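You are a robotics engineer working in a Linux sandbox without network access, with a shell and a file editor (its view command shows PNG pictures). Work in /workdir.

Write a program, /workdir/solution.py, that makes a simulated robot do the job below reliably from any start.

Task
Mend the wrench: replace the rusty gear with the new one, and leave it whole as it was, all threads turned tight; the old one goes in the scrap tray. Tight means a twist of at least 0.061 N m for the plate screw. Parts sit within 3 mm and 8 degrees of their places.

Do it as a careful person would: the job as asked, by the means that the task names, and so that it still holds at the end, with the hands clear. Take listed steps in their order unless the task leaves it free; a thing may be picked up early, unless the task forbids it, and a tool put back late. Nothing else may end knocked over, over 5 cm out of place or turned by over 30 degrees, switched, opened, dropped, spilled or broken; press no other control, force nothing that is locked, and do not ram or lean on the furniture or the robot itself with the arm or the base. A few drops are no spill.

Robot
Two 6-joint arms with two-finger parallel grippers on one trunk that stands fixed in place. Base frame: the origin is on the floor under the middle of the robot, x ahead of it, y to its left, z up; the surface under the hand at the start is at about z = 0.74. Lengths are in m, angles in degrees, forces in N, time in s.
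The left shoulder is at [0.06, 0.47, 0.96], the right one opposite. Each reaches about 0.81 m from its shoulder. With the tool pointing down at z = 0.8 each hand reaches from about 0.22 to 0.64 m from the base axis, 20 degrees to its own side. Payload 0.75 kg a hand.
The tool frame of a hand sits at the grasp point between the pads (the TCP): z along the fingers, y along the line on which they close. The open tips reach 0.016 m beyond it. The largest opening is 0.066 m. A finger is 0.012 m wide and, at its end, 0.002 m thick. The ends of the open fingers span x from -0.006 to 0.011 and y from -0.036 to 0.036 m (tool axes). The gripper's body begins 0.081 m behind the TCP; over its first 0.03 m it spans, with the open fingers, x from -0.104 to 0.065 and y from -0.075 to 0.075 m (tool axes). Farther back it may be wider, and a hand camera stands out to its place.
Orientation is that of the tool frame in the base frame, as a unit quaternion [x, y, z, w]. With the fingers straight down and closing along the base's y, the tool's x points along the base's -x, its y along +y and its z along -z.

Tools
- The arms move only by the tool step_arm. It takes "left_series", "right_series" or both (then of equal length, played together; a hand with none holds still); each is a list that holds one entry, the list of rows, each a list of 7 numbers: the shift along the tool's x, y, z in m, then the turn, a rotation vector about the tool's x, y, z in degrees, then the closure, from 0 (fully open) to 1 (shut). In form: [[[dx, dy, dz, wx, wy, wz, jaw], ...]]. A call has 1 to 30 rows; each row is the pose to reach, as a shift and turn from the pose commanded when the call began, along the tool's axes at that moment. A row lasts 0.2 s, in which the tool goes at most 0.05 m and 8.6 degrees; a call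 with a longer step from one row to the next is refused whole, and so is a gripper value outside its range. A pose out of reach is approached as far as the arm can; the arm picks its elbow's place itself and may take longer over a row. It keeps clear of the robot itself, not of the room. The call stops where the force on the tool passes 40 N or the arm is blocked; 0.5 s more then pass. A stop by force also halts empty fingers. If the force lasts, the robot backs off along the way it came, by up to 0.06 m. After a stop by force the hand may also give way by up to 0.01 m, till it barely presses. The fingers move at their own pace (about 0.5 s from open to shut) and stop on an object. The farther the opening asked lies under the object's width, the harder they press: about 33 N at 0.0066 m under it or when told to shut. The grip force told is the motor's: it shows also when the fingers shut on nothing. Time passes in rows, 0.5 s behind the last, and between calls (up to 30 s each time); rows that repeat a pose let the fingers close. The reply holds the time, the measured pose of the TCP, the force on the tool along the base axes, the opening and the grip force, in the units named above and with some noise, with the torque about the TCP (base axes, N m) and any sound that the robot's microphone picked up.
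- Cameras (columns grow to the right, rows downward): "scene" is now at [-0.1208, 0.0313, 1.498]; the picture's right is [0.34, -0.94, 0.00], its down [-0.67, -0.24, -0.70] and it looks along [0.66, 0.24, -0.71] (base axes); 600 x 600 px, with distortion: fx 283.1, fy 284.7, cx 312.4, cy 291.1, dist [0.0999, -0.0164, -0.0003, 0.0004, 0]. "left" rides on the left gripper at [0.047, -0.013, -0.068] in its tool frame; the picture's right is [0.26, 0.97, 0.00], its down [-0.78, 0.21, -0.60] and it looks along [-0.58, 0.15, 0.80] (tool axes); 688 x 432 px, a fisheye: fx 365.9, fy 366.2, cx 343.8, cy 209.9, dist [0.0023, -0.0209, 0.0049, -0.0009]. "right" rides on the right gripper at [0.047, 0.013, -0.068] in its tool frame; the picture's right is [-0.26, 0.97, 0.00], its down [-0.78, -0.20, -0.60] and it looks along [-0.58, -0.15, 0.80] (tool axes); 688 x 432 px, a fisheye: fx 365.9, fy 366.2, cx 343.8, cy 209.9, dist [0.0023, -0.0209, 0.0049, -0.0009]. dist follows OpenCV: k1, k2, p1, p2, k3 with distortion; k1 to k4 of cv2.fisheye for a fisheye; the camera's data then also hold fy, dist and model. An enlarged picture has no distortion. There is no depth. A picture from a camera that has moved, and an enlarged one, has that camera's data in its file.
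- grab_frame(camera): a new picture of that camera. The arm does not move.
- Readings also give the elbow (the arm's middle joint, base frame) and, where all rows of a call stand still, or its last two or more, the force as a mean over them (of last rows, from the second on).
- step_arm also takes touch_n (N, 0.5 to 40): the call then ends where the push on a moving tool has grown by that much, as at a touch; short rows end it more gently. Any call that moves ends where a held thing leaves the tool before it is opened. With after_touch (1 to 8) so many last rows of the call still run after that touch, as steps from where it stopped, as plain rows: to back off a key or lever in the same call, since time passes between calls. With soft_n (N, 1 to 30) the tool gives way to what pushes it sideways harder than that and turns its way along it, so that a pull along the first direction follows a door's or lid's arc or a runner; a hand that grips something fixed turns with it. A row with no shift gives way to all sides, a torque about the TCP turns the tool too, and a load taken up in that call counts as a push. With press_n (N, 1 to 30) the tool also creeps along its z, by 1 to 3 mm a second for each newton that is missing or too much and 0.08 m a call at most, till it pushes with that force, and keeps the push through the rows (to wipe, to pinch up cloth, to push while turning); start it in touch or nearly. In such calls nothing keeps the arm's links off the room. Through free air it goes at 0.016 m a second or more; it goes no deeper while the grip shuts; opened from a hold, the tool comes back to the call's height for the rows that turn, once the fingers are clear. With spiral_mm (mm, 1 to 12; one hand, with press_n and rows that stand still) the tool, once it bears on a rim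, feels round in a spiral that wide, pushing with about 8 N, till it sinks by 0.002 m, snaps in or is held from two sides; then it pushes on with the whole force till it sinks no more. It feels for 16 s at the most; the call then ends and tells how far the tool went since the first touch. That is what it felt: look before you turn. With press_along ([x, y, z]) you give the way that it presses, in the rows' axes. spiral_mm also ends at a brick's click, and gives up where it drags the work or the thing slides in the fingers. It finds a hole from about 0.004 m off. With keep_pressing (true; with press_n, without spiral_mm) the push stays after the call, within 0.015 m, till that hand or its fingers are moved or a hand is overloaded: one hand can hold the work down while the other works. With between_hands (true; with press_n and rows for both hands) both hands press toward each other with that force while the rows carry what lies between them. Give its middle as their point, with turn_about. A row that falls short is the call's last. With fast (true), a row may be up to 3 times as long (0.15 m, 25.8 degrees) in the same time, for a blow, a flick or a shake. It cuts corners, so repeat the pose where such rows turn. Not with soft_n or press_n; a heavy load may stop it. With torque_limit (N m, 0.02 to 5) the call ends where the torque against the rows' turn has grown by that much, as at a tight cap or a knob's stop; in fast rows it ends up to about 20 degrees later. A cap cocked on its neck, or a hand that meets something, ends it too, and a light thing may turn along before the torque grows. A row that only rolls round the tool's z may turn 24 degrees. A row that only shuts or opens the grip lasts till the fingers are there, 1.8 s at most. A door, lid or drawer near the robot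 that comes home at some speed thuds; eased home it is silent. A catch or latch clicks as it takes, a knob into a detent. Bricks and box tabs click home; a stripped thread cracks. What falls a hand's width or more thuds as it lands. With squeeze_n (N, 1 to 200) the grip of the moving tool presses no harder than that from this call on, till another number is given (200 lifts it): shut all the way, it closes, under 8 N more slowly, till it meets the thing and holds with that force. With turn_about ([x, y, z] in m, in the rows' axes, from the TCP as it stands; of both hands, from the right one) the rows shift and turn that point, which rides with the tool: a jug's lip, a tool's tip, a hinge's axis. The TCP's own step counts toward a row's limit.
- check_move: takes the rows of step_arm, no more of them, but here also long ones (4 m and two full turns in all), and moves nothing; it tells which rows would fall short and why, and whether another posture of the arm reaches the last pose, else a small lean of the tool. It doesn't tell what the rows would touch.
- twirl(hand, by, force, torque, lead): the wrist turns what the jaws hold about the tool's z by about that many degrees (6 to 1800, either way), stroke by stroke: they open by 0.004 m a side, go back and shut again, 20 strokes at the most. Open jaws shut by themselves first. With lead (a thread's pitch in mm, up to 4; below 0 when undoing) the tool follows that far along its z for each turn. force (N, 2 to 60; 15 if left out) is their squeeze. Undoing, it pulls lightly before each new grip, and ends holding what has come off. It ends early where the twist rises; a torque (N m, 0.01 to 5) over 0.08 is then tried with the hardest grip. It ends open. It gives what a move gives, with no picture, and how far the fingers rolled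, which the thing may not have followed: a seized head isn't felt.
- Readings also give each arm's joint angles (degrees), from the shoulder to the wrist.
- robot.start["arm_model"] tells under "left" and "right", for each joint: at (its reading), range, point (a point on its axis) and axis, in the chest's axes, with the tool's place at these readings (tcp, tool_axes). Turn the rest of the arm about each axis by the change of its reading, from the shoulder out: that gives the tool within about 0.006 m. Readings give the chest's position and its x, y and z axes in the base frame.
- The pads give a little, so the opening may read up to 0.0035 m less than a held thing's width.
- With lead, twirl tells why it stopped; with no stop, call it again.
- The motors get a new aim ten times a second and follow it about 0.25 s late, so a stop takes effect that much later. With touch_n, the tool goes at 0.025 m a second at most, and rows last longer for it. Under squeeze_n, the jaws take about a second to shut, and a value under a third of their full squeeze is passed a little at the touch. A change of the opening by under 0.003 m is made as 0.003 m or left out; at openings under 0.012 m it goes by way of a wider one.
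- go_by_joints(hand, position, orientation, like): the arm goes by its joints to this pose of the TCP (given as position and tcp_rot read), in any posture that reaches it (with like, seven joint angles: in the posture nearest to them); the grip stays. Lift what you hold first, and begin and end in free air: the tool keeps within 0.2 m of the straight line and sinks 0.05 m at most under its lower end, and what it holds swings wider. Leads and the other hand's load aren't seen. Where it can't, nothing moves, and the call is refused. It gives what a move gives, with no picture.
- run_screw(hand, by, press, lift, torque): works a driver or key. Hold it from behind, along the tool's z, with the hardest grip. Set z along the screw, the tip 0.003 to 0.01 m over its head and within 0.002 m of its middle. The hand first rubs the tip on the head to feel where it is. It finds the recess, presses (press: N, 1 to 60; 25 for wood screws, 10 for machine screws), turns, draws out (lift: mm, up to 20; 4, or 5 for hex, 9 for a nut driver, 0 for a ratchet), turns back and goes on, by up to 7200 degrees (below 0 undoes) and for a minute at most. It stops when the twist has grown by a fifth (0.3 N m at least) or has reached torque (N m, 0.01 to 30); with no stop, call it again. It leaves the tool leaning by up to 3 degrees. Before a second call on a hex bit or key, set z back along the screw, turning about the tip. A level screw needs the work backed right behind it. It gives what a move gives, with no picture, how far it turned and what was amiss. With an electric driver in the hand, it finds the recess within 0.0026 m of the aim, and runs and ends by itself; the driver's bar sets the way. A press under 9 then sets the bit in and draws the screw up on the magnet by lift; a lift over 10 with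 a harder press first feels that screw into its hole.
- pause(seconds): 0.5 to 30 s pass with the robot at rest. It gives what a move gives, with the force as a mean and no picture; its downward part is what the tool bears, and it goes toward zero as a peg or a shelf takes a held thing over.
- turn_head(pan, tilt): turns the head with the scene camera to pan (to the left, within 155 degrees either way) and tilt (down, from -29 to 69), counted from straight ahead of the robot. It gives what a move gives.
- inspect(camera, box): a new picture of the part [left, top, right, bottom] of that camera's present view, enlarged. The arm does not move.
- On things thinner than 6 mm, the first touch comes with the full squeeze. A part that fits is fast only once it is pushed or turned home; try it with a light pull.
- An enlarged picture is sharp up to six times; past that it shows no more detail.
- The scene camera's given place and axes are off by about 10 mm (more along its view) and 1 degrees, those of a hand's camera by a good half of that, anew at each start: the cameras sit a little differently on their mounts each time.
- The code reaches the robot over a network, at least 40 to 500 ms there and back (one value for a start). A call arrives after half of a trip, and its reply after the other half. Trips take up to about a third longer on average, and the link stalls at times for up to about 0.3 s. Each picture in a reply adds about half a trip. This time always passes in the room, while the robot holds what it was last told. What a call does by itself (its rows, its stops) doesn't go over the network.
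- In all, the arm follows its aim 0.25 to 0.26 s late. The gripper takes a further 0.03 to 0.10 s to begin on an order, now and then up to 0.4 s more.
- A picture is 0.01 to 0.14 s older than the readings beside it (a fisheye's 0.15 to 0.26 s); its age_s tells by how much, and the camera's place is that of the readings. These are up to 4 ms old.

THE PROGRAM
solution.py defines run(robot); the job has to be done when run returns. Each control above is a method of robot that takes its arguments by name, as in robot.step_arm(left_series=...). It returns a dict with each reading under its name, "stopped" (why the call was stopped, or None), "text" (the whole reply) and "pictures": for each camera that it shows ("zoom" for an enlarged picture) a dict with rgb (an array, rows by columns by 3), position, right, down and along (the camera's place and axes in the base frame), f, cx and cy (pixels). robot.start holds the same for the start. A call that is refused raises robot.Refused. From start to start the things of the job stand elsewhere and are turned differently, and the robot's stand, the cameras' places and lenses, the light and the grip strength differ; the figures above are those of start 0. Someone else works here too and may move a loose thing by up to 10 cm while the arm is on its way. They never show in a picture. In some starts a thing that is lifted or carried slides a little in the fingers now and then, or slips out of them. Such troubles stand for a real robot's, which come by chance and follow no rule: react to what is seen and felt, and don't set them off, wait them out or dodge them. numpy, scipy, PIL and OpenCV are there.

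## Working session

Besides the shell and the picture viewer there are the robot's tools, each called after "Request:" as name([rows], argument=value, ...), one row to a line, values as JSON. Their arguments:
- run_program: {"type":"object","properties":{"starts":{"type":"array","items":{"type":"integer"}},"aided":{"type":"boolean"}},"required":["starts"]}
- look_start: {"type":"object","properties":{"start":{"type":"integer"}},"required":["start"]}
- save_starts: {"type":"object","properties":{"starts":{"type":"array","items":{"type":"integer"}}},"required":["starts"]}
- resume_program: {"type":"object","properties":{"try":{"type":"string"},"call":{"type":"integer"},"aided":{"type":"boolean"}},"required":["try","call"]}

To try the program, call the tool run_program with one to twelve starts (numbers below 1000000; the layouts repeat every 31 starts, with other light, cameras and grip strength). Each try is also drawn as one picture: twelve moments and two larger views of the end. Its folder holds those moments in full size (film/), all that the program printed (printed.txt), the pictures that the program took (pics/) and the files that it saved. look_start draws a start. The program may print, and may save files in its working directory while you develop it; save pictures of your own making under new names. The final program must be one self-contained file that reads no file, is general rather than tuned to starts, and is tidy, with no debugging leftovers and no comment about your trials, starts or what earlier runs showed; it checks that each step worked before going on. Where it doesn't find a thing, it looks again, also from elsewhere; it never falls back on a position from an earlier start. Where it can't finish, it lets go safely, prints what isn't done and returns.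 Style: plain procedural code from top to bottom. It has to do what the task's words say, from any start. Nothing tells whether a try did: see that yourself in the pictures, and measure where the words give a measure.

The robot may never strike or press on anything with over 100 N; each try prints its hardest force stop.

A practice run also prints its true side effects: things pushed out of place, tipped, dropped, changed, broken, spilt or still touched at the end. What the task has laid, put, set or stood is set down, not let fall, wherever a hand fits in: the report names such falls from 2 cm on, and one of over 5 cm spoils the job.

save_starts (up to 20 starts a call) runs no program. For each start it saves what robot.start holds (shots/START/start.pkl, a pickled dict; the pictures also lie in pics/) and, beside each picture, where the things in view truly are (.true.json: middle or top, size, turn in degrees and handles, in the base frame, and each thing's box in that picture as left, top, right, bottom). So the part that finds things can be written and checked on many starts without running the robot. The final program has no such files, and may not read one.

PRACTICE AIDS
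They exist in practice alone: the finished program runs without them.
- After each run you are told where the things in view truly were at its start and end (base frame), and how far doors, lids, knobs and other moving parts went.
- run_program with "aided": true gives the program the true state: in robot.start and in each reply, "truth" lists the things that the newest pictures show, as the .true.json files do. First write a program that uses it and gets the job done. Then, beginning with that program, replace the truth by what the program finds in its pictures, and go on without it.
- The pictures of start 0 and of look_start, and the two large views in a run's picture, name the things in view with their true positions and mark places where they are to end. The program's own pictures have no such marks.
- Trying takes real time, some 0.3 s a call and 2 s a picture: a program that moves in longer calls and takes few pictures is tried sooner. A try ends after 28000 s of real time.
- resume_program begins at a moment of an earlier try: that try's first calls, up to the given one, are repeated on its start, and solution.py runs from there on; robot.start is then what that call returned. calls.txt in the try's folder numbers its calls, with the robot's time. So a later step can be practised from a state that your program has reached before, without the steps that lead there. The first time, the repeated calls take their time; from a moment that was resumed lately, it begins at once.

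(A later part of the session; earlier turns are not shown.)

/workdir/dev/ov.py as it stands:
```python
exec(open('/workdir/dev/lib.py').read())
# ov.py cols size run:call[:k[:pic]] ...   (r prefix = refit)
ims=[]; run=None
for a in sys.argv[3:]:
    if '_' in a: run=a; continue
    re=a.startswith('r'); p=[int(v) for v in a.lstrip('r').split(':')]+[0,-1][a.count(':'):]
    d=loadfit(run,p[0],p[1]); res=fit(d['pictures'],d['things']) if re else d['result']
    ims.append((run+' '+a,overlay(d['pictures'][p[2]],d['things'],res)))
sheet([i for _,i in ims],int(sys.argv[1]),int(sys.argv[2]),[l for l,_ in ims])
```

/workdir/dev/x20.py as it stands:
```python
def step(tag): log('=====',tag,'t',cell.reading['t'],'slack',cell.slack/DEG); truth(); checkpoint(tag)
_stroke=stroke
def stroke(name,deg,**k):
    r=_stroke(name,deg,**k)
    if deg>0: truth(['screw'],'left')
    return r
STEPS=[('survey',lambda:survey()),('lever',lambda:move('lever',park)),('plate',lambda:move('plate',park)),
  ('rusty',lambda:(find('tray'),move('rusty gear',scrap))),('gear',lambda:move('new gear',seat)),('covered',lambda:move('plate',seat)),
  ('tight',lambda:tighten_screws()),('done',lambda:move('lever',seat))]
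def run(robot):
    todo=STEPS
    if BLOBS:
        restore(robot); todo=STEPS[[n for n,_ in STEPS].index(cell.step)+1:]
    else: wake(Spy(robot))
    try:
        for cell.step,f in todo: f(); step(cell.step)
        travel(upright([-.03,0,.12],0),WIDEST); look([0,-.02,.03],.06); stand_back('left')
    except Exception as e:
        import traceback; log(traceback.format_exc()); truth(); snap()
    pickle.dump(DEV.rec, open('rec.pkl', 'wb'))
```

```bash
cd /workdir && awk -F'[][]' '$2>=288 && $2<=328' runs/030_start2/log.txt | cut -c1-215; python3 dev/ov.py 3 520 030_start2 299 303 495 2>&1 | tail -1; ls runs/030_start2/pic_0[23]*
```

```text
[288] set_jaws t 479.4 tool [ 10.74 -49.75  48.78  -1.02  -1.02 121.  ] lag [ 0.58 -2.26  2.28 -0.06 -1.31  0.44] F [-1.66, 2.57, 1.67] T [0.15, -0.03, -0.09] w 0.0161 0.2
[288] << stroke (True, None)
[288] >> stroke far screw -255 
[289] steer miss [ 2.5  0.3 -0.7] t 480.8 tool [  7.95 -48.13  55.43  -0.52  -0.89 120.9 ] lag [ 0.36 -3.18  1.38  0.03 -0.65 -0.07] F [14.28, -13.79, -3.27] T [0.09, 0.1, -0.02] w 0.0161 0.0
[290] roll t 484.1 tool [   9.67  -49.81   61.28   -0.92   -1.34 -133.3 ] lag [ 0.35 -3.01  2.16  0.08 -1.01 -0.64] F [-0.7, 1.1, -2.0] T [-0.06, -0.06, 0.1] w 0.0161 0.0
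[291] steer miss [ 1.1 -0.5 -3.8] t 485.4 tool [   8.93  -50.37   53.54   -0.93   -0.96 -133.4 ] lag [ 0.33 -2.2   2.26 -0.08 -1.3  -0.39] F [-8.68, 9.17, 1.43] T [-0.01, -0.08, 0.1] w 0.0161 0.1
[292] steer miss [ 0.8 -0.  -1.2] t 486.7 tool [   9.31  -50.88   50.86   -0.89   -0.94 -133.4 ] lag [ 0.29 -2.49  2.81 -0.08 -1.7  -0.41] F [-12.45, 13.1, 1.27] T [0.0, -0.12, 0.1] w 0.0161 0.0
[293] steer miss [ 0.4  0.3 -1.2] t 488.0 tool [   9.63  -51.2    50.94   -0.96   -1.04 -133.4 ] lag [ 0.25 -2.4   2.9  -0.08 -1.39 -0.47] F [-1.94, 2.48, 2.05] T [0.06, 0.05, 0.11] w 0.0161 0.0
[294] steer miss [ 0.7 -0.3  1. ] t 489.3 tool [   9.42  -50.6    48.74   -0.9    -0.95 -133.6 ] lag [ 0.26 -2.35  2.62 -0.13 -1.09 -0.33] F [5.33, -5.69, 2.89] T [0.11, 0.08, 0.08] w 0.0161 0.4
[295] roll t 492.8 tool [ 10.51 -47.74  49.03  -0.55  -0.84 120.9 ] lag [ 0.47 -2.24  2.46  0.04 -1.37  0.33] F [4.5, -3.7, 2.0] T [0.06, -0.05, -0.12] w 0.0072 32.7
[296] set_jaws t 493.9 tool [ 11.08 -47.26  48.72  -0.62  -1.02 121.  ] lag [ 0.51 -2.02  1.96  0.12 -0.92  0.26] F [9.88, -8.74, 3.15] T [0.16, 0.11, -0.12] w 0.0163 0.1
[296] << stroke (True, None)
[296] >> inspect_screws 
[297] glide miss [ 1.6  1.3 -3.4] t 495.4 tool [  9.32 -48.3   89.42  -1.52  -1.63 121.1 ] lag [ 0.38 -3.66  1.86 -0.07 -1.11 -0.02] F [0.8, -0.5, -4.2] T [-0.04, -0.13, -0.11] w 0.0163 0.1
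[298] glide miss [-0.4 -2.3 -0.5] t 500.0 tool [-14.66 -42.63  88.48  -0.07  -0.4   -0.2 ] lag [ 0.47 -2.92  1.09 -0.05 -0.64 -0.58] F [4.8, -4.4, -3.2] T [-0.03, 0.06, 0.11] w 0.066 0.1
[300] fit 0.3s cam [ 0.07 -0.39  0.   -0.08  0.04 -0.02] board 91%/192 body 75%/95 pawl 36%/120 plate 67%/209 rusty gear 56%/32 near screw 16%/124 far screw 38%/122
[300]      body on None [-1.35  1.28  0.    0.    0.    0.03] sd [0.19 0.24 0.   0.   0.   0.14]
[300]      plate on body [-0.67 -0.95 28.    0.    0.   -0.04] sd [0.1  0.07 0.   0.   0.   0.17]
[301] glide miss [-3.7 -1.  -2.1] t 504.7 tool [  3.11 -58.46  90.09  -1.99  -2.08  90.3 ] lag [ 0.47 -2.16  2.13 -0.11 -1.08  0.12] F [3.6, -4.5, 1.7] T [0.07, 0.07, -0.07] w 0.066 0.0
[303] fit 0.2s cam [ 0.45  0.16 -0.23 -0.09  0.1   0.07] board 94%/259 body 81%/144 pawl 64%/117 plate 88%/219 rusty gear 72%/36 near screw 26%/119 far screw 36%/125
[303]      body on None [-0.5   0.27  0.    0.    0.   -0.51] sd [0.09 0.12 0.   0.   0.   0.12]
[303]      plate on body [-0.5   0.24 28.    0.    0.   -1.02] sd [0.06 0.06 0.   0.   0.   0.13]
[303] identify pawl False 3 guesses 0.1s [2 1 0] [6. 3. 2.] [ -0.16 -29.23   0.     0.     0.    -0.12] 43%/182
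[303] identify near screw False 34 guesses 3.0s [27 26 14 15] [21. 19. 13. 11.] [-12.2  -43.31  10.05 -38.4   -2.66  -3.47] 49%/221
[303] identify far screw True 34 guesses 3.2s [2 3 0 7] [63.  6.  5. -3.] [ 13.35 -48.99   7.54  -0.97   3.24   0.46] 78%/161
[303] >> stroke near screw -255 
[305] glide miss [-0.7 -1.2 -0.6] t 520.1 tool [ -13.77  -49.82   86.58   -0.16   -0.36 -135.4 ] lag [ 0.43 -3.15  1.54 -0.01 -0.82 -0.66] F [4.5, -4.5, -2.2] T [-0.01, -0.12, 0.12] w 0.0157 0.0
[306] glide miss [-4.1  3.7 -5.6] t 521.4 tool [ -10.59  -54.35   79.29   -1.25   -1.09 -135.5 ] lag [ 0.49 -1.48  1.47  0.06 -0.56 -0.3 ] F [-0.3, 1.0, 2.4] T [0.09, 0.02, 0.06] w 0.0157 0.0
[307] steer miss [ -0.4   0.9 -28.4] t 522.7 tool [ -14.09  -51.84   78.07   -0.29   -0.3  -135.6 ] lag [ 0.4  -1.57  1.39  0.11 -0.71 -0.22] F [-5.01, 6.45, 0.87] T [-0.04, 0.06, -0.02] w 0.0157 0.0
[308] steer miss [  0.4   0.3 -19.2] t 524.1 tool [ -14.8   -51.37   68.91    0.07    0.03 -135.6 ] lag [ 0.36 -1.44  1.3  -0.03 -0.96 -0.11] F [-4.77, 6.37, 2.0] T [-0.02, 0.01, -0.08] w 0.0157 0.1
[309] steer miss [ -0.9   1.6 -11.5] t 525.4 tool [ -13.48  -52.56   61.2    -0.16   -0.2  -135.6 ] lag [ 0.35 -1.25  1.29 -0.06 -0.62 -0.03] F [0.17, 0.66, 3.06] T [0.08, 0.11, -0.07] w 0.0157 0.0
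[310] steer miss [-1.1  1.4 -9.8] t 526.7 tool [ -13.33  -52.41   59.48   -0.14   -0.16 -135.5 ] lag [ 0.36 -0.88  1.34 -0.07 -0.73 -0.04] F [-2.73, 3.62, 6.22] T [0.14, 0.14, -0.09] w 0.0159 0.6
[311] steer miss [ 0.2  0.9 -8.7] t 528.0 tool [ -14.48  -51.98   58.45    0.35    0.22 -135.6 ] lag [ 0.27 -1.36  2.09  0.   -1.26 -0.  ] F [-7.16, 8.21, 5.8] T [0.06, 0.06, -0.08] w 0.0159 0.4
[312] steer miss [ 3.7 -2.3  1.4] t 529.3 tool [ -17.82  -49.06   48.3     1.36    1.04 -135.7 ] lag [ 0.16 -1.76  1.73 -0.04 -1.32  0.07] F [-4.53, 4.69, 7.15] T [-0.02, 0.05, -0.05] w 0.0157 0.0
[313] steer miss [0.9 0.8 1.8] t 530.6 tool [ -15.25  -51.95   47.88    0.36    0.17 -135.5 ] lag [ 0.1  -1.6   1.33 -0.19 -0.68 -0.03] F [5.88, -6.14, 5.32] T [0.14, 0.06, -0.07] w 0.0152 0.0
[314] roll t 534.1 tool [-11.73 -48.29  48.43   0.73   0.06 119.4 ] lag [ 0.49 -1.68  1.58  0.15 -1.06  0.45] F [2.7, -2.3, 3.1] T [0.16, 0.05, -0.1] w 0.0068 33.2
[315] set_jaws t 535.2 tool [-11.81 -49.03  48.31   0.54   0.09 119.9 ] lag [ 0.48 -1.71  1.62 -0.01 -0.94 -0.05] F [-1.86, 2.48, 2.29] T [0.03, 0.06, -0.07] w 0.0157 0.1
[315] << stroke (True, None)
[315] >> stroke near screw -255 
[316] steer miss [ 0.6 -0.9  1.3] t 536.5 tool [-14.48 -47.1   53.4    0.57   0.31 119.9 ] lag [ 0.46 -2.55  0.29  0.1   0.08 -0.12] F [13.04, -13.98, -3.02] T [0.09, 0.05, 0.08] w 0.0157 0.0
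[317] steer miss [-2.5  2.9 -3.5] t 537.9 tool [-11.53 -50.64  58.23  -0.39  -0.49 119.9 ] lag [ 0.44 -2.73  0.8   0.05 -0.24 -0.06] F [9.54, -10.32, -2.88] T [0.12, -0.01, 0.09] w 0.0157 0.1
[318] roll t 541.2 tool [ -10.45  -53.83   65.95   -0.93   -0.75 -135.2 ] lag [ 0.37 -2.6   2.05 -0.13 -1.04 -0.28] F [7.2, -8.7, -0.7] T [0.14, 0.0, 0.08] w 0.0157 0.0
[319] steer miss [ -0.1  -0.5 -15.1] t 542.5 tool [ -14.19  -50.47   64.78   -0.03    0.3  -135.2 ] lag [ 0.42 -2.62  1.86 -0.07 -0.63 -0.29] F [8.02, -8.38, -0.96] T [-0.02, -0.14, 0.07] w 0.0157 0.0
[320] steer miss [-0.  -1.  -9.1] t 543.8 tool [ -14.31  -50.     58.77   -0.1     0.14 -135.2 ] lag [ 0.47 -0.62  0.84  0.01 -0.15 -0.35] F [1.73, -1.02, 5.12] T [0.08, 0.04, 0.09] w 0.0157 0.1
[321] steer miss [-1.3  0.3 -5.9] t 545.2 tool [ -13.09  -51.27   55.6    -0.19    0.06 -135.3 ] lag [ 0.53 -0.85  1.56  0.02 -1.02 -0.33] F [-7.63, 8.43, 6.51] T [-0.03, -0.07, 0.1] w 0.0157 0.3
[322] steer miss [-1.3  0.4 -5.9] t 546.5 tool [ -13.09  -51.37   55.57   -0.2     0.05 -135.3 ] lag [ 0.58 -0.61  1.65  0.04 -0.7  -0.36] F [-4.03, 4.99, 7.56] T [-0.11, -0.06, 0.0] w 0.0157 0.1
[323] steer miss [-1.2  0.6 -5.7] t 547.8 tool [ -13.16  -51.56   55.38   -0.06    0.14 -135.7 ] lag [ 0.6  -0.59  2.15  0.07 -1.04 -0.03] F [-4.07, 5.14, 9.49] T [-0.12, -0.16, -0.02] w 0.0159 0.1
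[323] << stroke (False, None)
[323] >> stroke near screw -255 
[324] roll t 549.1 tool [ -13.04  -51.69   55.38   -0.01    0.25 -135.6 ] lag [ 0.62 -0.79  2.53  0.02 -1.33  0.19] F [-8.6, 8.9, 10.8] T [-0.08, -0.09, 0.0] w 0.0156 0.1
[324] << stroke (False, None)
[324] >> stroke near screw -255 
[325] roll t 550.4 tool [ -14.03  -50.37   48.2     0.33    0.53 -135.6 ] lag [ 0.63 -1.25  2.06  0.04 -0.83  0.37] F [-1.6, 2.8, 7.5] T [0.02, -0.02, -0.16] w 0.0155 0.1
[326] step_arm STOP stopped in row 13 (left hand): the held thing left the tool; the commanded pose is now the measured one []
[326] roll t 554.3 tool [-19.11 -57.08  48.2   -0.04   0.49 117.7 ] lag [ 0.01 -0.01  0.01 -0.02  0.    0.02] F [7.0, -6.6, 1.5] T [0.17, 0.02, 0.06] w 0.0 26.0
[327] set_jaws t 555.4 tool [-24.25 -62.14  48.33  -0.45   0.74 117.3 ] lag [-0.54  0.03 -0.03 -0.5   0.16  0.  ] F [1.33, -4.07, 0.62] T [-0.13, 0.0, 0.09] w 0.0159 0.2
[327] << stroke (False, 'stopped in row 13 (left hand): the held thing left the tool; the commanded pose is now the measured one')
[327] >> stroke near screw -255 
[328] glide miss [-3.  -3.3  1.2] t 556.9 tool [-21.37 -58.88  84.76  -0.14   0.44 117.4 ] lag [-0.26 -0.76 -1.07 -0.05  0.68  0.22] F [3.2, -4.5, -3.8] T [-0.15, -0.02, -0.07] w 0.016 0.1
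FileNotFoundError: [Errno 2] No such file or directory: '/workdir/runs/030_start2/fit_0299_0.pkl'
runs/030_start2/pic_0300.pkl
runs/030_start2/pic_0303.pkl
```

```bash
cd /workdir && ls && wc -l src/* dev/devkit.py dev/x20.py && cat src/f_arm.py
```

```text
dev
pics
runs
shots
solution.py
src
src_v1
src_v2
src_v3
src_v4
start0
   95 src/a_math.py
  110 src/b_shape.py
  171 src/c_fit.py
   45 src/d_kin.py
   63 src/e_things.py
  331 src/f_arm.py
  194 src/g_eye.py
  374 src/h_job.py
  109 dev/devkit.py
   20 dev/x20.py
 1512 total


# ---------------------------------------------------------------- the robot and its errors
# cell.errors holds the left arm's joint offsets and sag, its camera's mount and the board's pose.
# A joint only moves once its command leads it by cell.slack, give or take its FRICTION.

cell = SimpleNamespace()
OFFSET, SAG, MOUNT, PLACE = (slice(i, i + 6) for i in (0, 6, 12, 18))
ERROR_SIZES = np.r_[np.array([2, 2, 2, 2.5, 2, 2.5, 0.01, 1, 1, 1, 1, 0.01]) * DEG,
                    np.full(3, 6 * MM), np.full(3, 0.7 * DEG), np.full(3, 15 * MM), np.array([0.1, 0.1, 1.5]) * DEG]
SLACK = np.array([0, -0.7, 0.25, 0.25, -0.47, 0]) * DEG
FRICTION = np.array([0.37, 0.88, 0.6, 0.25, 0.37, 0.45]) * DEG
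LAG_PER_NEWTON = np.array([0, 0.1, 0.075, 0, 0, 0]) * DEG
JOINT_EASE = np.array([0.15, 20, 0.4, 20, 20, 20]) * DEG
STRIDE = np.repeat([8 * MM, 2 * DEG], 3)
WIDEST, CLEAR = 66 * MM, 70 * MM
TIPS = UP * 16 * MM
DOWN = frame(axes=np.diag([-1.0, 1.0, -1.0]))


class Unfinished(Exception):
    """A step that did not work."""


class Dropped(Exception):
    """The held thing has left the fingers."""


def order(control, **arguments):
    cell.reading = getattr(cell.robot, control)(**arguments)
    return cell.reading


def read_pose(hand="left"):
    return frame(cell.reading[hand + "_position"], Rotation.from_quat(cell.reading[hand + "_tcp_rot"]).as_matrix())


def read_angles(hand="left"):
    """The joint readings, their rounding mended with the reading of the tool's pose."""
    angles = np.array(cell.reading[hand + "_joint angles"])[JOINTS] * DEG
    pose, jacobian = forward(cell.arms[hand], angles)
    weighted = jacobian.T * np.repeat([100, 1], 3)
    return angles + np.linalg.solve(weighted @ jacobian + np.eye(6), weighted @ gap(read_pose(hand), pose))


def read_lag():
    angles = read_angles()
    return angles_for(cell.arms["left"], cell.command["left"], angles) - angles


def opening():
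    return cell.reading["left_width"]


def board_pose():
    return nudged(cell.board, cell.errors[PLACE]) @ frame(-cell.trim)


def mount_pose():
    return nudged(cell.mount, cell.errors[MOUNT])


def weight_levers(angles):
    pose, jacobian = forward(cell.arms["left"], angles)
    return jacobian[2] + np.cross(jacobian[3:].T, pose[:3, :3] @ [-0.01, 0, -0.12])[:, 2]


def true_angles(angles):
    return angles + cell.errors[OFFSET] + cell.errors[SAG] * weight_levers(angles)


def tool_pose(angles=None):
    """Where the left tool truly is, in the board's frame."""
    angles = read_angles() if angles is None else angles
    return inverse(board_pose()) @ forward(cell.arms["left"], true_angles(angles))[0]


def angles_at(goal, near):
    """The joint readings that put the left tool at this pose in the board's frame."""
    angles = angles_for(cell.arms["left"], board_pose() @ goal, near)
    return 2 * angles - true_angles(angles)


def moved_over(lever):
    """Turns a step of a rigid body at one point into its step at the point that lies lever from there."""
    matrix = np.eye(6)
    matrix[:3, 3:] = np.cross(lever, np.eye(3))
    return matrix


def camera_model(angles):
    """The hand camera's pose in the board's frame (in the tool's, without angles) and its slopes by the errors."""
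    slopes = np.zeros((6, len(ERROR_SIZES)))
    if angles is None:
        slopes[:, MOUNT] = np.eye(6)
        return mount_pose(), slopes
    tool, jacobian = forward(cell.arms["left"], true_angles(angles))
    camera, board = tool @ mount_pose(), board_pose()
    slopes[:, OFFSET] = moved_over(camera[:3, 3] - tool[:3, 3]) @ jacobian
    slopes[:, SAG] = slopes[:, OFFSET] * weight_levers(angles)
    slopes[:, MOUNT] = np.kron(np.eye(2), tool[:3, :3])
    slopes[:, PLACE] = -moved_over(camera[:3, 3] - board[:3, 3])
    return inverse(board) @ camera, np.kron(np.eye(2), board[:3, :3].T) @ slopes


def calibrate(angles, camera):
    """Add a sighting of the hand camera's pose, and fit the errors to all sightings so far."""
    weight = np.linalg.inv(camera["doubt"] + (spread(0.05, 0.02) if angles is None else spread(0.15, 0.05)))
    cell.sightings.append((angles, camera["pose"], weight))
    for round_ in range(4):
        normal = np.diag(ERROR_SIZES ** -2.0)
        pull = -normal @ cell.errors
        for angles, pose, weight in cell.sightings:
            expected, slopes = camera_model(angles)
            miss = gap(pose, expected)
            trust = 1 / (1 + miss @ weight @ miss / 25) if round_ else 1
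            normal += trust * slopes.T @ weight @ slopes
            pull += trust * slopes.T @ weight @ miss
        cell.error_doubt = np.linalg.inv(normal)
        cell.errors = cell.errors + cell.error_doubt @ pull


# ---------------------------------------------------------------- where things are
# cell.places gives for each thing what it is on (None for the table) and its pose there.

def place_of(name):
    if name in (None, "hand"):
        return tool_pose() if name else frame()
    on, pose = cell.places[name]
    return place_of(on) @ pose


def bottom_of(name):
    """The hand, or the lowest thing of the pile that this one is part of."""
    return bottom_of(cell.places[name][0]) if name != "hand" and cell.places[name][0] else name


def attach(name, on):
    cell.places[name] = (on, inverse(place_of(on)) @ place_of(name))


def seat_of(name):
    return place_of(SEATS[name][0]) @ frame(SEATS[name][1])


def held():
    return next((name for name, (on, _) in cell.places.items() if on == "hand"), None)


def corners_of(name):
    return np.vstack([part["corners"] for part in solids(SHAPES[name])])


def working_point():
    """The foot of what the fingers hold, or else their tips, in the tool's frame."""
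    return cell.places[held()][1][:3, 3] if held() else TIPS


# ---------------------------------------------------------------- moving

def upright(place, yaw):
    return frame(place) @ yawed(yaw) @ DOWN


def raised(pose, height):
    return frame(UP * height) @ pose


def leaned(goal, axis=None):
    """The goal, leaned about the fingertips as far as the arm's reach demands: outward, or about the axis."""
    arm, tips = cell.arms["left"], frame(carry(goal, TIPS))
    outward = np.cross(tips[:3, 3] - carry(inverse(board_pose()), arm["point"][1]), UP)
    axis = unit(outward if axis is None else axis * np.sign(axis @ outward))
    for angle in np.arange(0, 40, 0.25) * DEG:
        pose = tips @ frame(axes=turn(axis * angle)) @ inverse(tips) @ goal
        if overreach(arm, board_pose() @ pose) < 0:
            break
    return pose


def play(hand, rows, end, **options):
    """Play the rows, which lead to the end pose; returns why the arm stopped, or None."""
    rows = [[*map(float, row), cell.jaw[hand]] for row in rows]
    stopped = order("step_arm", **{hand + "_series": [rows]}, **options)["stopped"]
    cell.command[hand] = end
    if stopped or "out of reach" in cell.reading["text"] or np.linalg.norm(gap(end, read_pose(hand))[3:]) > 15 * DEG:
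        cell.command[hand] = read_pose(hand)
        cell.slack *= hand != "left"
    if held() and opening() < cell.grip - 4 * MM:
        raise Dropped
    return stopped


def send(hand, poses, width=None, hold=0):
    """Command these poses of the base frame in turn; returns why the arm stopped, or None."""
    if width is not None:
        cell.jaw[hand] = 1 - width / WIDEST
    path, last = [], cell.command[hand]
    for pose in poses + poses[-1:] * hold:
        step = gap(pose, last)
        count = int(max(np.linalg.norm(step[:3]) / 0.045, np.linalg.norm(step[3:]) / (8.3 * DEG))) + 1
        path += [nudged(last, step * (i + 1) / count) for i in range(count)]
        last = pose
    for part in (path[first:first + 20] for first in range(0, len(path), 20)):
        steps = [inverse(cell.command[hand]) @ pose for pose in part]
        if play(hand, [np.r_[step[:3, 3], turn_vector(step) / DEG] for step in steps], part[-1]):
            break
    return cell.reading["stopped"]


def set_jaws(width):
    send("left", [cell.command["left"]], width)


def relax():
    """Ease the command to where no joint is about to slip."""
    send("left", [forward(cell.arms["left"], read_angles() + cell.slack)[0]])


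def roll(degrees, width, **options):
    """Set the jaws, then roll the left wrist; a positive roll tightens a screw."""
    cell.jaw["left"] = 1 - width / WIDEST
    turns = np.r_[np.linspace(0, degrees, int(abs(degrees) / 23.9) + 2), degrees]
    return play("left", [[0, 0, 0, 0, 0, t] for t in turns], cell.command["left"] @ yawed(degrees), **options)


def roll_for(goal):
    """The wrist's roll at this pose of the tool in the board's frame."""
    arm, goal = cell.arms["left"], board_pose() @ goal
    out = goal[:3, 3] - arm["point"][0]
    return np.angle(-(goal[0, 0] + 1j * goal[1, 0]) / (out[0] + 1j * out[1])) - cell.errors[OFFSET][5]


def push(hand="left"):
    """The upward force that a hand reads, the joints' friction included."""
    return cell.reading.get(hand + "_mean force", cell.reading[hand + "_contact_force"])[2]


def note_slack(moved):
    """Learn the slack of the joints that have just moved freely, by these angles."""
    if not cell.reading["stopped"] and -11 < push() < 4.5:
        cell.slack += 0.5 * (np.abs(moved) > 0.25 * DEG) * (read_lag() - np.sign(moved) * FRICTION - cell.slack)


def glide(goal, width=None):
    """Move the left tool straight to a pose in the board's frame, allowing for the joints' friction."""
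    angles, lag = read_angles(), read_lag()
    start = tool_pose(angles)
    step = gap(goal, start)
    yaw = turn_vector(goal @ inverse(start))[2]
    yaw += 2 * np.pi * np.round((roll_for(goal) - angles[5] - yaw) / (2 * np.pi))
    step[3:] = turn_vector(yawed(-yaw / DEG) @ goal @ inverse(start))
    count = int(max(np.linalg.norm(step[:3]) / 0.025, abs(yaw) / (7.5 * DEG), np.linalg.norm(step[3:]) / (5 * DEG))) + 1
    poses = []
    for part in np.r_[np.arange(1, count), count - 0.25, count] / count:
        pose = nudged(nudged(start, step * part), np.r_[0, 0, 0, 0, 0, yaw * part])
        before, angles = angles, angles_at(pose, angles)
        share = np.clip(np.abs(angles - before) / (0.3 * DEG), 0, 1)
        lag += share * (cell.slack + np.sign(angles - before) * FRICTION - lag)
        poses.append(forward(cell.arms["left"], angles + lag)[0])
    send("left", poses, width, hold=1)
    note_slack(angles - before)


def travel(goal, width=None):
    """Go to the goal, passing over all that stands on the board."""
    load = [carry(inverse(tool_pose()) @ place_of(n), corners_of(n)) for n in cell.places if bottom_of(n) == "hand"]
    start = tool_pose()
    lacking = [CLEAR - carry(pose, np.vstack([TIPS, *load]))[:, 2].min() for pose in (start, goal)]
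    if lacking[0] > 4 * MM:
        glide(leaned(raised(start, lacking[0])))
    if lacking[1] > 4 * MM:
        glide(leaned(raised(goal, lacking[1])), width)
    glide(leaned(goal), width)
    if np.linalg.norm(miss(leaned(goal))[:3]) > 12 * MM:
        glide(leaned(goal))


def miss(goal):
    """The step from the tool to the goal, taken at the working point."""
    return gap(goal @ frame(working_point()), tool_pose() @ frame(working_point()))


def steer(goal, rise, force=0.0):
    """One small step: the tool rises (or sinks) by so much, presses down harder by force, and makes for the goal's axis.

    The wrist does most of the sideways work and the shoulder the height, since the big joints stick.
    """
    arm, angles, lag = cell.arms["left"], read_angles(), read_lag()
    step = np.clip(miss(goal), -STRIDE, STRIDE)
    step[2] = rise
    tool, jacobian = forward(arm, true_angles(angles))
    jacobian = np.kron(np.eye(2), board_pose()[:3, :3].T) @ moved_over(tool[:3, :3] @ working_point()) @ jacobian
    weighted = jacobian.T @ np.linalg.inv(spread(0.1, 0.5))
    change = np.linalg.solve(weighted @ jacobian + np.diag(JOINT_EASE ** -2.0), weighted @ step)
    lag[3:] = cell.slack[3:] = np.clip(0.7 * cell.slack[3:] + 0.3 * lag[3:], -1.2 * DEG, 1.2 * DEG)
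    if rise:
        brink = cell.slack[1] - np.sign(rise) * (FRICTION[1] - 0.25 * DEG)
        lag[1] = min(lag[1], brink) if rise > 0 else max(lag[1], brink)
    send("left", [forward(arm, angles + change + lag + force * LAG_PER_NEWTON)[0]], hold=2)
    note_slack((read_angles() - angles) * (np.arange(6) < 3))


def centre(goal, within=0.5 * MM):
    """Bring the working point onto the goal's axis."""
    for _ in range(4):
        if np.linalg.norm(miss(goal)[:2]) > within:
            steer(goal, 0)


def lower(goal, force=5.5, pace=3 * MM):
    """Sink along the goal's axis; returns whether the tool got there before it met something."""
    for _ in range(40):
        left = -miss(goal)[2]
        if left < 0.5 * MM:
            return True
        steer(goal, -np.clip(left / 2, min(left, pace), 4 * pace))
        if push() > force:
            break
    return False


def lift(goal, pace=8 * MM, force=20):
    """Rise along the goal's axis; returns whether the tool got there without pulling hard."""
    for _ in range(20):
        if miss(goal)[2] < 0:
            return True
        steer(goal, min(pace, miss(goal)[2] + 2 * MM))
        if push() < -force:
            break
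    return False
```

```bash
cd /workdir && cat src/h_job.py
```

```text
# ---------------------------------------------------------------- finding and moving things

# For each thing: where the tool holds it, how wide the jaws open for that, and its width there.
GRIPS = {"lever": (upright([0, 0, 18.5 * MM], 90) @ frame([-2 * MM, 0, 0]), 24 * MM, 12.8 * MM),
         "plate": (upright([0, 0, 22 * MM], -90) @ frame([-3 * MM, 0, 0]), 46 * MM, 34.2 * MM),
         "rusty gear": (upright([0, 0, 54 * MM], -90) @ frame([-3 * MM, 0, 0]), 32 * MM, 18.6 * MM),
         "new gear": (upright([0, 0, 54 * MM], -90) @ frame([-3 * MM, 0, 0]), 32 * MM, 18.6 * MM)}
# How high over its seat a part first meets the wrench.
ENTRIES = {"lever": 10 * MM, "plate": 27 * MM, "new gear": 22 * MM}
SPOTS = [frame([x * MM, y * MM, 0]) for x, y in ((0, 100), (-75, 0), (-75, -70), (-20, 170), (-75, 60), (40, 120))]
PLATE_SPOTS = [frame([-80 * MM, 148 * MM, 8 * MM]), *(frame([-87 * MM, y * MM, 0]) @ yawed(-90) for y in (60, -60, 0, 225))]


def wake(robot):
    cell.robot, cell.reading = robot, robot.start
    cell.arms = {hand: arm_of(robot.start, hand) for hand in ("left", "right")}
    cell.command = {hand: read_pose(hand) for hand in cell.arms}
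    cell.jaw = {hand: 0.0 for hand in cell.arms}
    cell.mount = inverse(read_pose()) @ told_camera(robot.start["pictures"]["left"])
    cell.errors, cell.error_doubt, cell.sightings = 0 * ERROR_SIZES, np.diag(ERROR_SIZES ** 2), []
    cell.slack, cell.trim = SLACK.copy(), np.zeros(3)
    cell.places = {"board": (None, frame()), "body": (None, frame())}
    cell.places.update({name: (on, frame(place)) for name, (on, place) in SEATS.items() if name != "new gear"})


def stand_back(hand):
    send(hand, [upright([0.27, 0.42 if hand == "left" else -0.42, 1.0], 0)])


def survey():
    """Find the board, and learn from several views of it where the left hand truly is."""
    stand_back("right")
    stand_back("left")
    for pan, tilt in ((0, 52), (20, 45), (-20, 45)):
        order("turn_head", pan=pan, tilt=tilt)
        board = find_board()
        if board is not None:
            break
    else:
        raise Unfinished("the work board was not found")
    cell.board = frame(board[:3, 3], turn(UP * turn_vector(board)[2]))
    for name in ("new gear", "tray"):
        cell.places.update({name: (None, pose) for pose in patches(name, cell.overview)[:1]})
    glide(upright([0, 0.09, 0.16], -90), 50 * MM)
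    look_at_fingers()
    set_jaws(WIDEST)
    look()
    for place, yaw in (([-0.02, 0.09, 0.14], -170), ([0, 0.01, 0.11], -90), ([-0.02, 0, 0.11], 0), ([0, -0.03, 0.095], 90)):
        glide(leaned(upright(place, yaw)))
        look([0, -0.015, 0.02], 0.07)


def view_from(yaw, place, radius=0.05, doubts=None):
    """Look at a place from one side, with the fingers out of the way."""
    travel(upright([*place[:2], 0.05 + radius], yaw) @ frame([0.015, 0, 0]), WIDEST)
    return look([*place[:2], 0.025], radius, doubts)


def likely_places(name):
    """Where a thing was last, then where the cameras show its tint."""
    if name in cell.places:
        yield place_of(name)[:3, 3]
        yield from (pose[:3, 3] for pose in patches(name, cell.views[0])[:2])
    travel(upright([-0.05, 0.15, 0.2], 0))
    stand_back("left")
    if find_board() is not None:
        yield from (pose[:3, 3] for pose in patches(name, cell.overview)[:3])
    for place in ([-0.03, 0.18], [-0.03, -0.05], [0.06, 0.08]):
        view_from(0, place, 0.15)
        yield from (pose[:3, 3] for pose in patches(name, cell.views[0])[:2])


def find(name):
    for place in likely_places(name):
        for yaw in (0, -90):
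            view_from(yaw, place, 0.09 if name == "tray" else 0.055)
            if recognise(name, place):
                return
    raise Unfinished(f"the {name} was not found")


def find_ball(name):
    """Turn a gear's frame so that the detent ball of its drive faces along -y."""
    pose = place_of(name)
    contrasts = np.full(4, np.nan)
    for side in (45, 225, 135, 315):
        yaw = np.arctan2(pose[1, 0], pose[0, 0]) / DEG + side
        if abs(roll_for(upright(pose[:3, 3], yaw))) < 170 * DEG and not (contrasts > 0.055).any():
            if name in view_from(yaw, pose[:3, 3], 0.045, {name: flat(1, 1)}):
                contrasts = np.fmax(contrasts, ball_contrasts(name))
    cell.places[name] = (None, place_of(name) @ yawed(90 * np.argmax(np.nan_to_num(contrasts, nan=0.04))))


def grip_of(name):
    """The most upright pose of the tool that holds the thing, within the wrist's roll."""
    grips = [place_of(name) @ yawed(yaw) @ GRIPS[name][0] for yaw in range(0, 360, 90 if name.endswith("gear") else 180)]
    return min((leaned(grip, grip[:3, 1]) for grip in grips if abs(roll_for(grip)) < 165 * DEG), key=lambda grip: round(grip[2, 2], 3))


def look_at_load():
    """Find how the held thing lies in the fingers."""
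    name = held()
    lever = moved_over(cell.places[name][1][:3, 3] - TIPS)
    doubts = {n: flat(0.6, 0) for n in SCREWS if name == "plate"}
    for doubt in (spread([1, 0.2, 1], [0.4, 2, 1]), spread([4, 0.3, 4], [0.6, 8, 2])):
        if name in look(carry(place_of(name), corners_of(name).mean(0)), 0.05, {name: lever @ doubt @ lever.T, **doubts}):
            return True
    return False


def take(name):
    """Grip a thing and lift it off what it is on."""
    _, width, size = GRIPS[name]
    for _ in range(4):
        loose = cell.places[name][0] is None
        if loose:
            find(name)
            if name == "new gear":
                find_ball(name)
        elif name == "plate":
            undo_screws()
        hover = corners_of(name)[:, 2].max() - GRIPS[name][0][2, 3] + 28 * MM
        travel(raised(grip_of(name), hover), width)
        point = carry(place_of(name), corners_of(name).mean(0))
        if name not in look(point, 0.05, {name: flat(1, 2)}) and loose:
            continue
        goal = grip_of(name)
        centre(goal, 1.5 * MM)
        if lower(goal):
            centre(goal, MM)
            set_jaws(0)
            if abs(opening() - size) < 2 * MM:
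                cell.grip, was = opening(), cell.places[name]
                attach(name, "hand")
                if draw_off(name, loose):
                    return
                cell.places[name] = was
        set_jaws(width)
        lift(raised(goal, hover))
    raise Unfinished(f"the {name} could not be taken")


def pull_off():
    """Pull ever harder till the gripped part pops off, while the right hand holds the wrench down by its handle."""
    start = tool_pose()
    bearing = place_of("body") @ frame([0, -135 * MM, 25 * MM], turn([30 * DEG, 0, 0])) @ upright([0, 0, 0], -90) @ frame(-TIPS)
    bearing = frame((read_pose() - board_pose() @ start)[:3, 3]) @ board_pose() @ bearing
    try:
        send("right", [raised(bearing, 90 * MM), raised(bearing, 20 * MM)], 16 * MM, hold=1)
        for depth in np.arange(-12, 60, 6) * MM:
            if push("right") < 22:
                send("right", [raised(bearing, -depth)], hold=2)
        for _ in range(16):
            if "pop" not in cell.reading["text"] and miss(start)[2] > -6 * MM and not cell.reading["stopped"]:
                steer(start, 0, force=-3.5)
    finally:
        send("right", [raised(bearing, 20 * MM), raised(bearing, 90 * MM)])
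        stand_back("right")


def draw_off(name, loose):
    """Raise what the fingers have gripped; returns whether it came away."""
    start = tool_pose()
    if name == "lever" and not loose:
        pull_off()
    if lift(raised(start, 5 * MM if loose else ENTRIES.get(name, 22 * MM)), force=22 if name.endswith("gear") else 13):
        return True
    lower(start)
    return False


def release(name, on, pose):
    """Let the held thing go, which now lies on the other at this pose, and rise clear of it."""
    cell.places[name] = (on, pose)
    relax()
    set_jaws(GRIPS[name][1])
    lift(raised(tool_pose(), 8 * MM))


def set_down(name, pose):
    """Stand the held thing at this pose; returns whether it met the top at the right height."""
    travel(raised(pose, 35 * MM) @ inverse(cell.places[name][1]))
    look_at_load()
    goal = pose @ inverse(cell.places[name][1])
    lower(raised(goal, 4 * MM))
    centre(goal, MM)
    lower(raised(goal, -3 * MM), force=4.5, pace=2 * MM)
    if miss(goal)[2] < -3 * MM:
        return False
    release(name, None, pose)
    return True


def outline_of(name, pose):
    points = np.vstack([corners_of(name), *(part["edges"][:, :3] for part in SHAPES[name])])
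    return carry(pose, np.vstack([points, points.mean(0)]))[:, :2]


def park(name):
    """Put the held thing aside, where it has room."""
    others = KDTree(np.vstack([outline_of(n, pose) for n, (on, pose) in cell.places.items() if on is None and n != "board"]))
    yaw = np.arctan2(*place_of(name)[1::-1, 0]) / DEG if name.endswith("gear") else -90
    spots = PLATE_SPOTS if name == "plate" else [spot @ yawed(yaw) for spot in SPOTS]
    for spot in sorted(spots, key=lambda spot: -min(others.query(outline_of(name, spot))[0].min(), 28 * MM))[:3]:
        if set_down(name, spot):
            return
    raise Unfinished(f"no free place was found for the {name}")


def scrap(name):
    """Stand the held thing in the tray."""
    for _ in range(3):
        floor = place_of("tray")[:3, 3] + UP * 4 * MM
        pose = frame(floor) @ yawed(90)
        travel(raised(pose, 50 * MM) @ inverse(cell.places[name][1]))
        if "tray" not in look(floor, 0.12, {"tray": flat(3, 4)}):
            park(name)
            find("tray")
            take(name)
        elif set_down(name, frame(place_of("tray")[:3, 3] + UP * 4 * MM) @ yawed(90)):
            return
    raise Unfinished(f"the {name} is not in the tray")


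def seat(name):
    """Feed the held part into its place in the wrench, feeling round for the way in."""
    def goal(height, aside=(0, 0)):
        return leaned(seat_of(name) @ frame([*aside, height]) @ inverse(cell.places[name][1]))

    if cell.places[name][1][2, 2] > -np.cos(4 * DEG):
        park(name)
        take(name)
    entry = ENTRIES[name]
    travel(goal(entry + 14 * MM))
    for aside in np.vstack([[0, 0], [0, 0], disc(0.8 * MM, 6), disc(1.5 * MM, 6)]):
        look_at_load()
        lower(goal(entry + 3 * MM, aside))
        centre(goal(0, aside), 0.4 * MM)
        for height in (entry - 4 * MM, 10 * MM, 0) if name == "plate" else (entry - 4 * MM, 0):
            lower(goal(height - MM, aside), force=4.5, pace=2 * MM)
            centre(goal(0, aside), 0.6 * MM)
        if name == "lever" and miss(goal(0))[2] > -6 * MM:
            for _ in range(16):
                if "snap" not in cell.reading["text"] and push() < 33:
                    steer(goal(0, aside), 0, force=3)
        if miss(goal(0))[2] > -1.8 * MM:
            release(name, SEATS[name][0], frame(SEATS[name][1]))
            return
        lift(goal(entry + 4 * MM))
    raise Unfinished(f"the {name} would not go into its place")


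def move(name, put):
    """Take a thing and put it somewhere; if it slips out of the fingers, find it and begin again."""
    for _ in range(5):
        try:
            take(name)
            put(name)
            return
        except Dropped:
            cell.places[held()] = (None, frame(place_of(held())[:3, 3] * [1, 1, 0]))
    raise Unfinished(f"the {name} keeps slipping out of the fingers")


# ---------------------------------------------------------------- the screws

SCREW_OPENING, PITCH = 16 * MM, 0.7 * MM


def inspect_screws():
    """Find, from two sides, how the screws and the pawl's stem stand."""
    views = []
    for yaw in (0, 90):
        travel(upright([0, -0.045, 0.088], yaw) @ frame([0.015, 0, 0]), WIDEST)
        look([0, -0.042, 0.036], 0.035, {"plate": flat(0.5, 0.7)})
        views.append(cell.views[-1])
    identify("pawl", "body", [frame(STEM) @ yawed(yaw) for yaw in (-10, 0, 10)], flat(0.7, 4), views)
    for name in SCREWS:
        hole = SEATS[name][1]
        guesses = [frame(hole + UP * height * MM) for height in (0, 2.5, 5, 8.5)]
        guesses += [frame(hole - UP * 3.7 * MM, turn([*axis, 0])) @ frame(UP * 12.5 * MM)
                    for lean, count in ((13, 6), (26, 10), (39, 14)) for axis in disc(lean * DEG, count)]
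        identify(name, "plate", guesses, spread(0.8, 4), views)


def height_of(name):
    """How far a screw's head stands over the plate."""
    return (cell.places[name][1][:3, 3] - SEATS[name][1])[2]


def screw_grip(name, wrist, height=49.7 * MM):
    """The pose of the tool that holds a screw's head with the wrist rolled to this angle."""
    place = np.r_[carry(place_of("body"), SEATS[name][1])[:2], height]
    return leaned(upright(place, wrist - roll_for(upright(place, 0)) / DEG) @ frame([-2 * MM, 0, 0]))


def stroke(name, degrees, **options):
    """Take a new grip on a screw's head and turn it. Returns whether the grip lasted, and why the hand stopped.

    The jaws shut along the arm's reach, the way in which the hand is least steady.
    """
    wrist = np.sign(degrees) * (90 if abs(degrees) > 180 else 120)
    goal = screw_grip(name, wrist)
    if np.linalg.norm(miss(goal)[:2]) > 10 * MM or miss(goal)[2] < -15 * MM:
        travel(raised(goal, 24 * MM), SCREW_OPENING)
    else:
        lift(raised(screw_grip(name, read_angles()[5] / DEG), 5 * MM))
        roll(read_angles()[5] / DEG - wrist, SCREW_OPENING)
    for _ in range(3):
        centre(goal, 1.5 * MM)
        if miss(goal)[2] > -0.8 * MM or push() > 9:
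            break
        lower(goal, pace=2.5 * MM)
    if miss(goal)[2] < -2 * MM:
        return False, None
    stopped = roll(degrees, 0, **options)
    lasted = 5 * MM < opening() < 9 * MM
    set_jaws(SCREW_OPENING)
    return lasted, stopped


def undo_screws():
    """Turn both screws out of their threads; they stay standing in the plate."""
    fast = SCREWS
    for _ in range(4):
        for name in fast:
            left = 5.9 * MM - min(height_of(name), 4.5 * MM)
            for _ in range(20):
                if left > 0 and stroke(name, -255)[0]:
                    left -= PITCH * 255 / 360
        inspect_screws()
        fast = [name for name in SCREWS if height_of(name) < 4.4 * MM]
        if not fast:
            return
    raise Unfinished("the plate's screws did not come loose")


def stand_up(name):
    """Pinch a screw that leans on the rim of its hole upright, so that it drops in."""
    lean = place_of(name)[:2, 3] - seat_of(name)[:2, 3]
    wrist = (roll_for(upright(seat_of(name)[:3, 3], np.arctan2(lean[1], lean[0]) / DEG + 90)) / DEG + 90) % 180 - 90
    goal = screw_grip(name, wrist, 55 * MM)
    travel(raised(goal, 16 * MM), 2 * np.linalg.norm(lean) + 17 * MM)
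    centre(goal, MM)
    lower(goal, pace=2.5 * MM)
    centre(goal)
    set_jaws(0)
    set_jaws(SCREW_OPENING)


def drive_home(name):
    """Run a screw down till it bears, then tighten it."""
    stops = 0
    for _ in range(18):
        lasted, stopped = stroke(name, 255, torque_limit=0.04)
        stops = stops + 1 if lasted and stopped else 0
        if stops == 2:
            break
    for _ in range(5):
        stroke(name, 80)


def tighten_screws():
    for _ in range(6):
        inspect_screws()
        perched = [name for name in SCREWS if height_of(name) > 6.3 * MM or place_of(name)[2, 2] < np.cos(15 * DEG)]
        if not perched:
            break
        stand_up(perched[0])
    for name in SCREWS:
        drive_home(name)
    inspect_screws()
```

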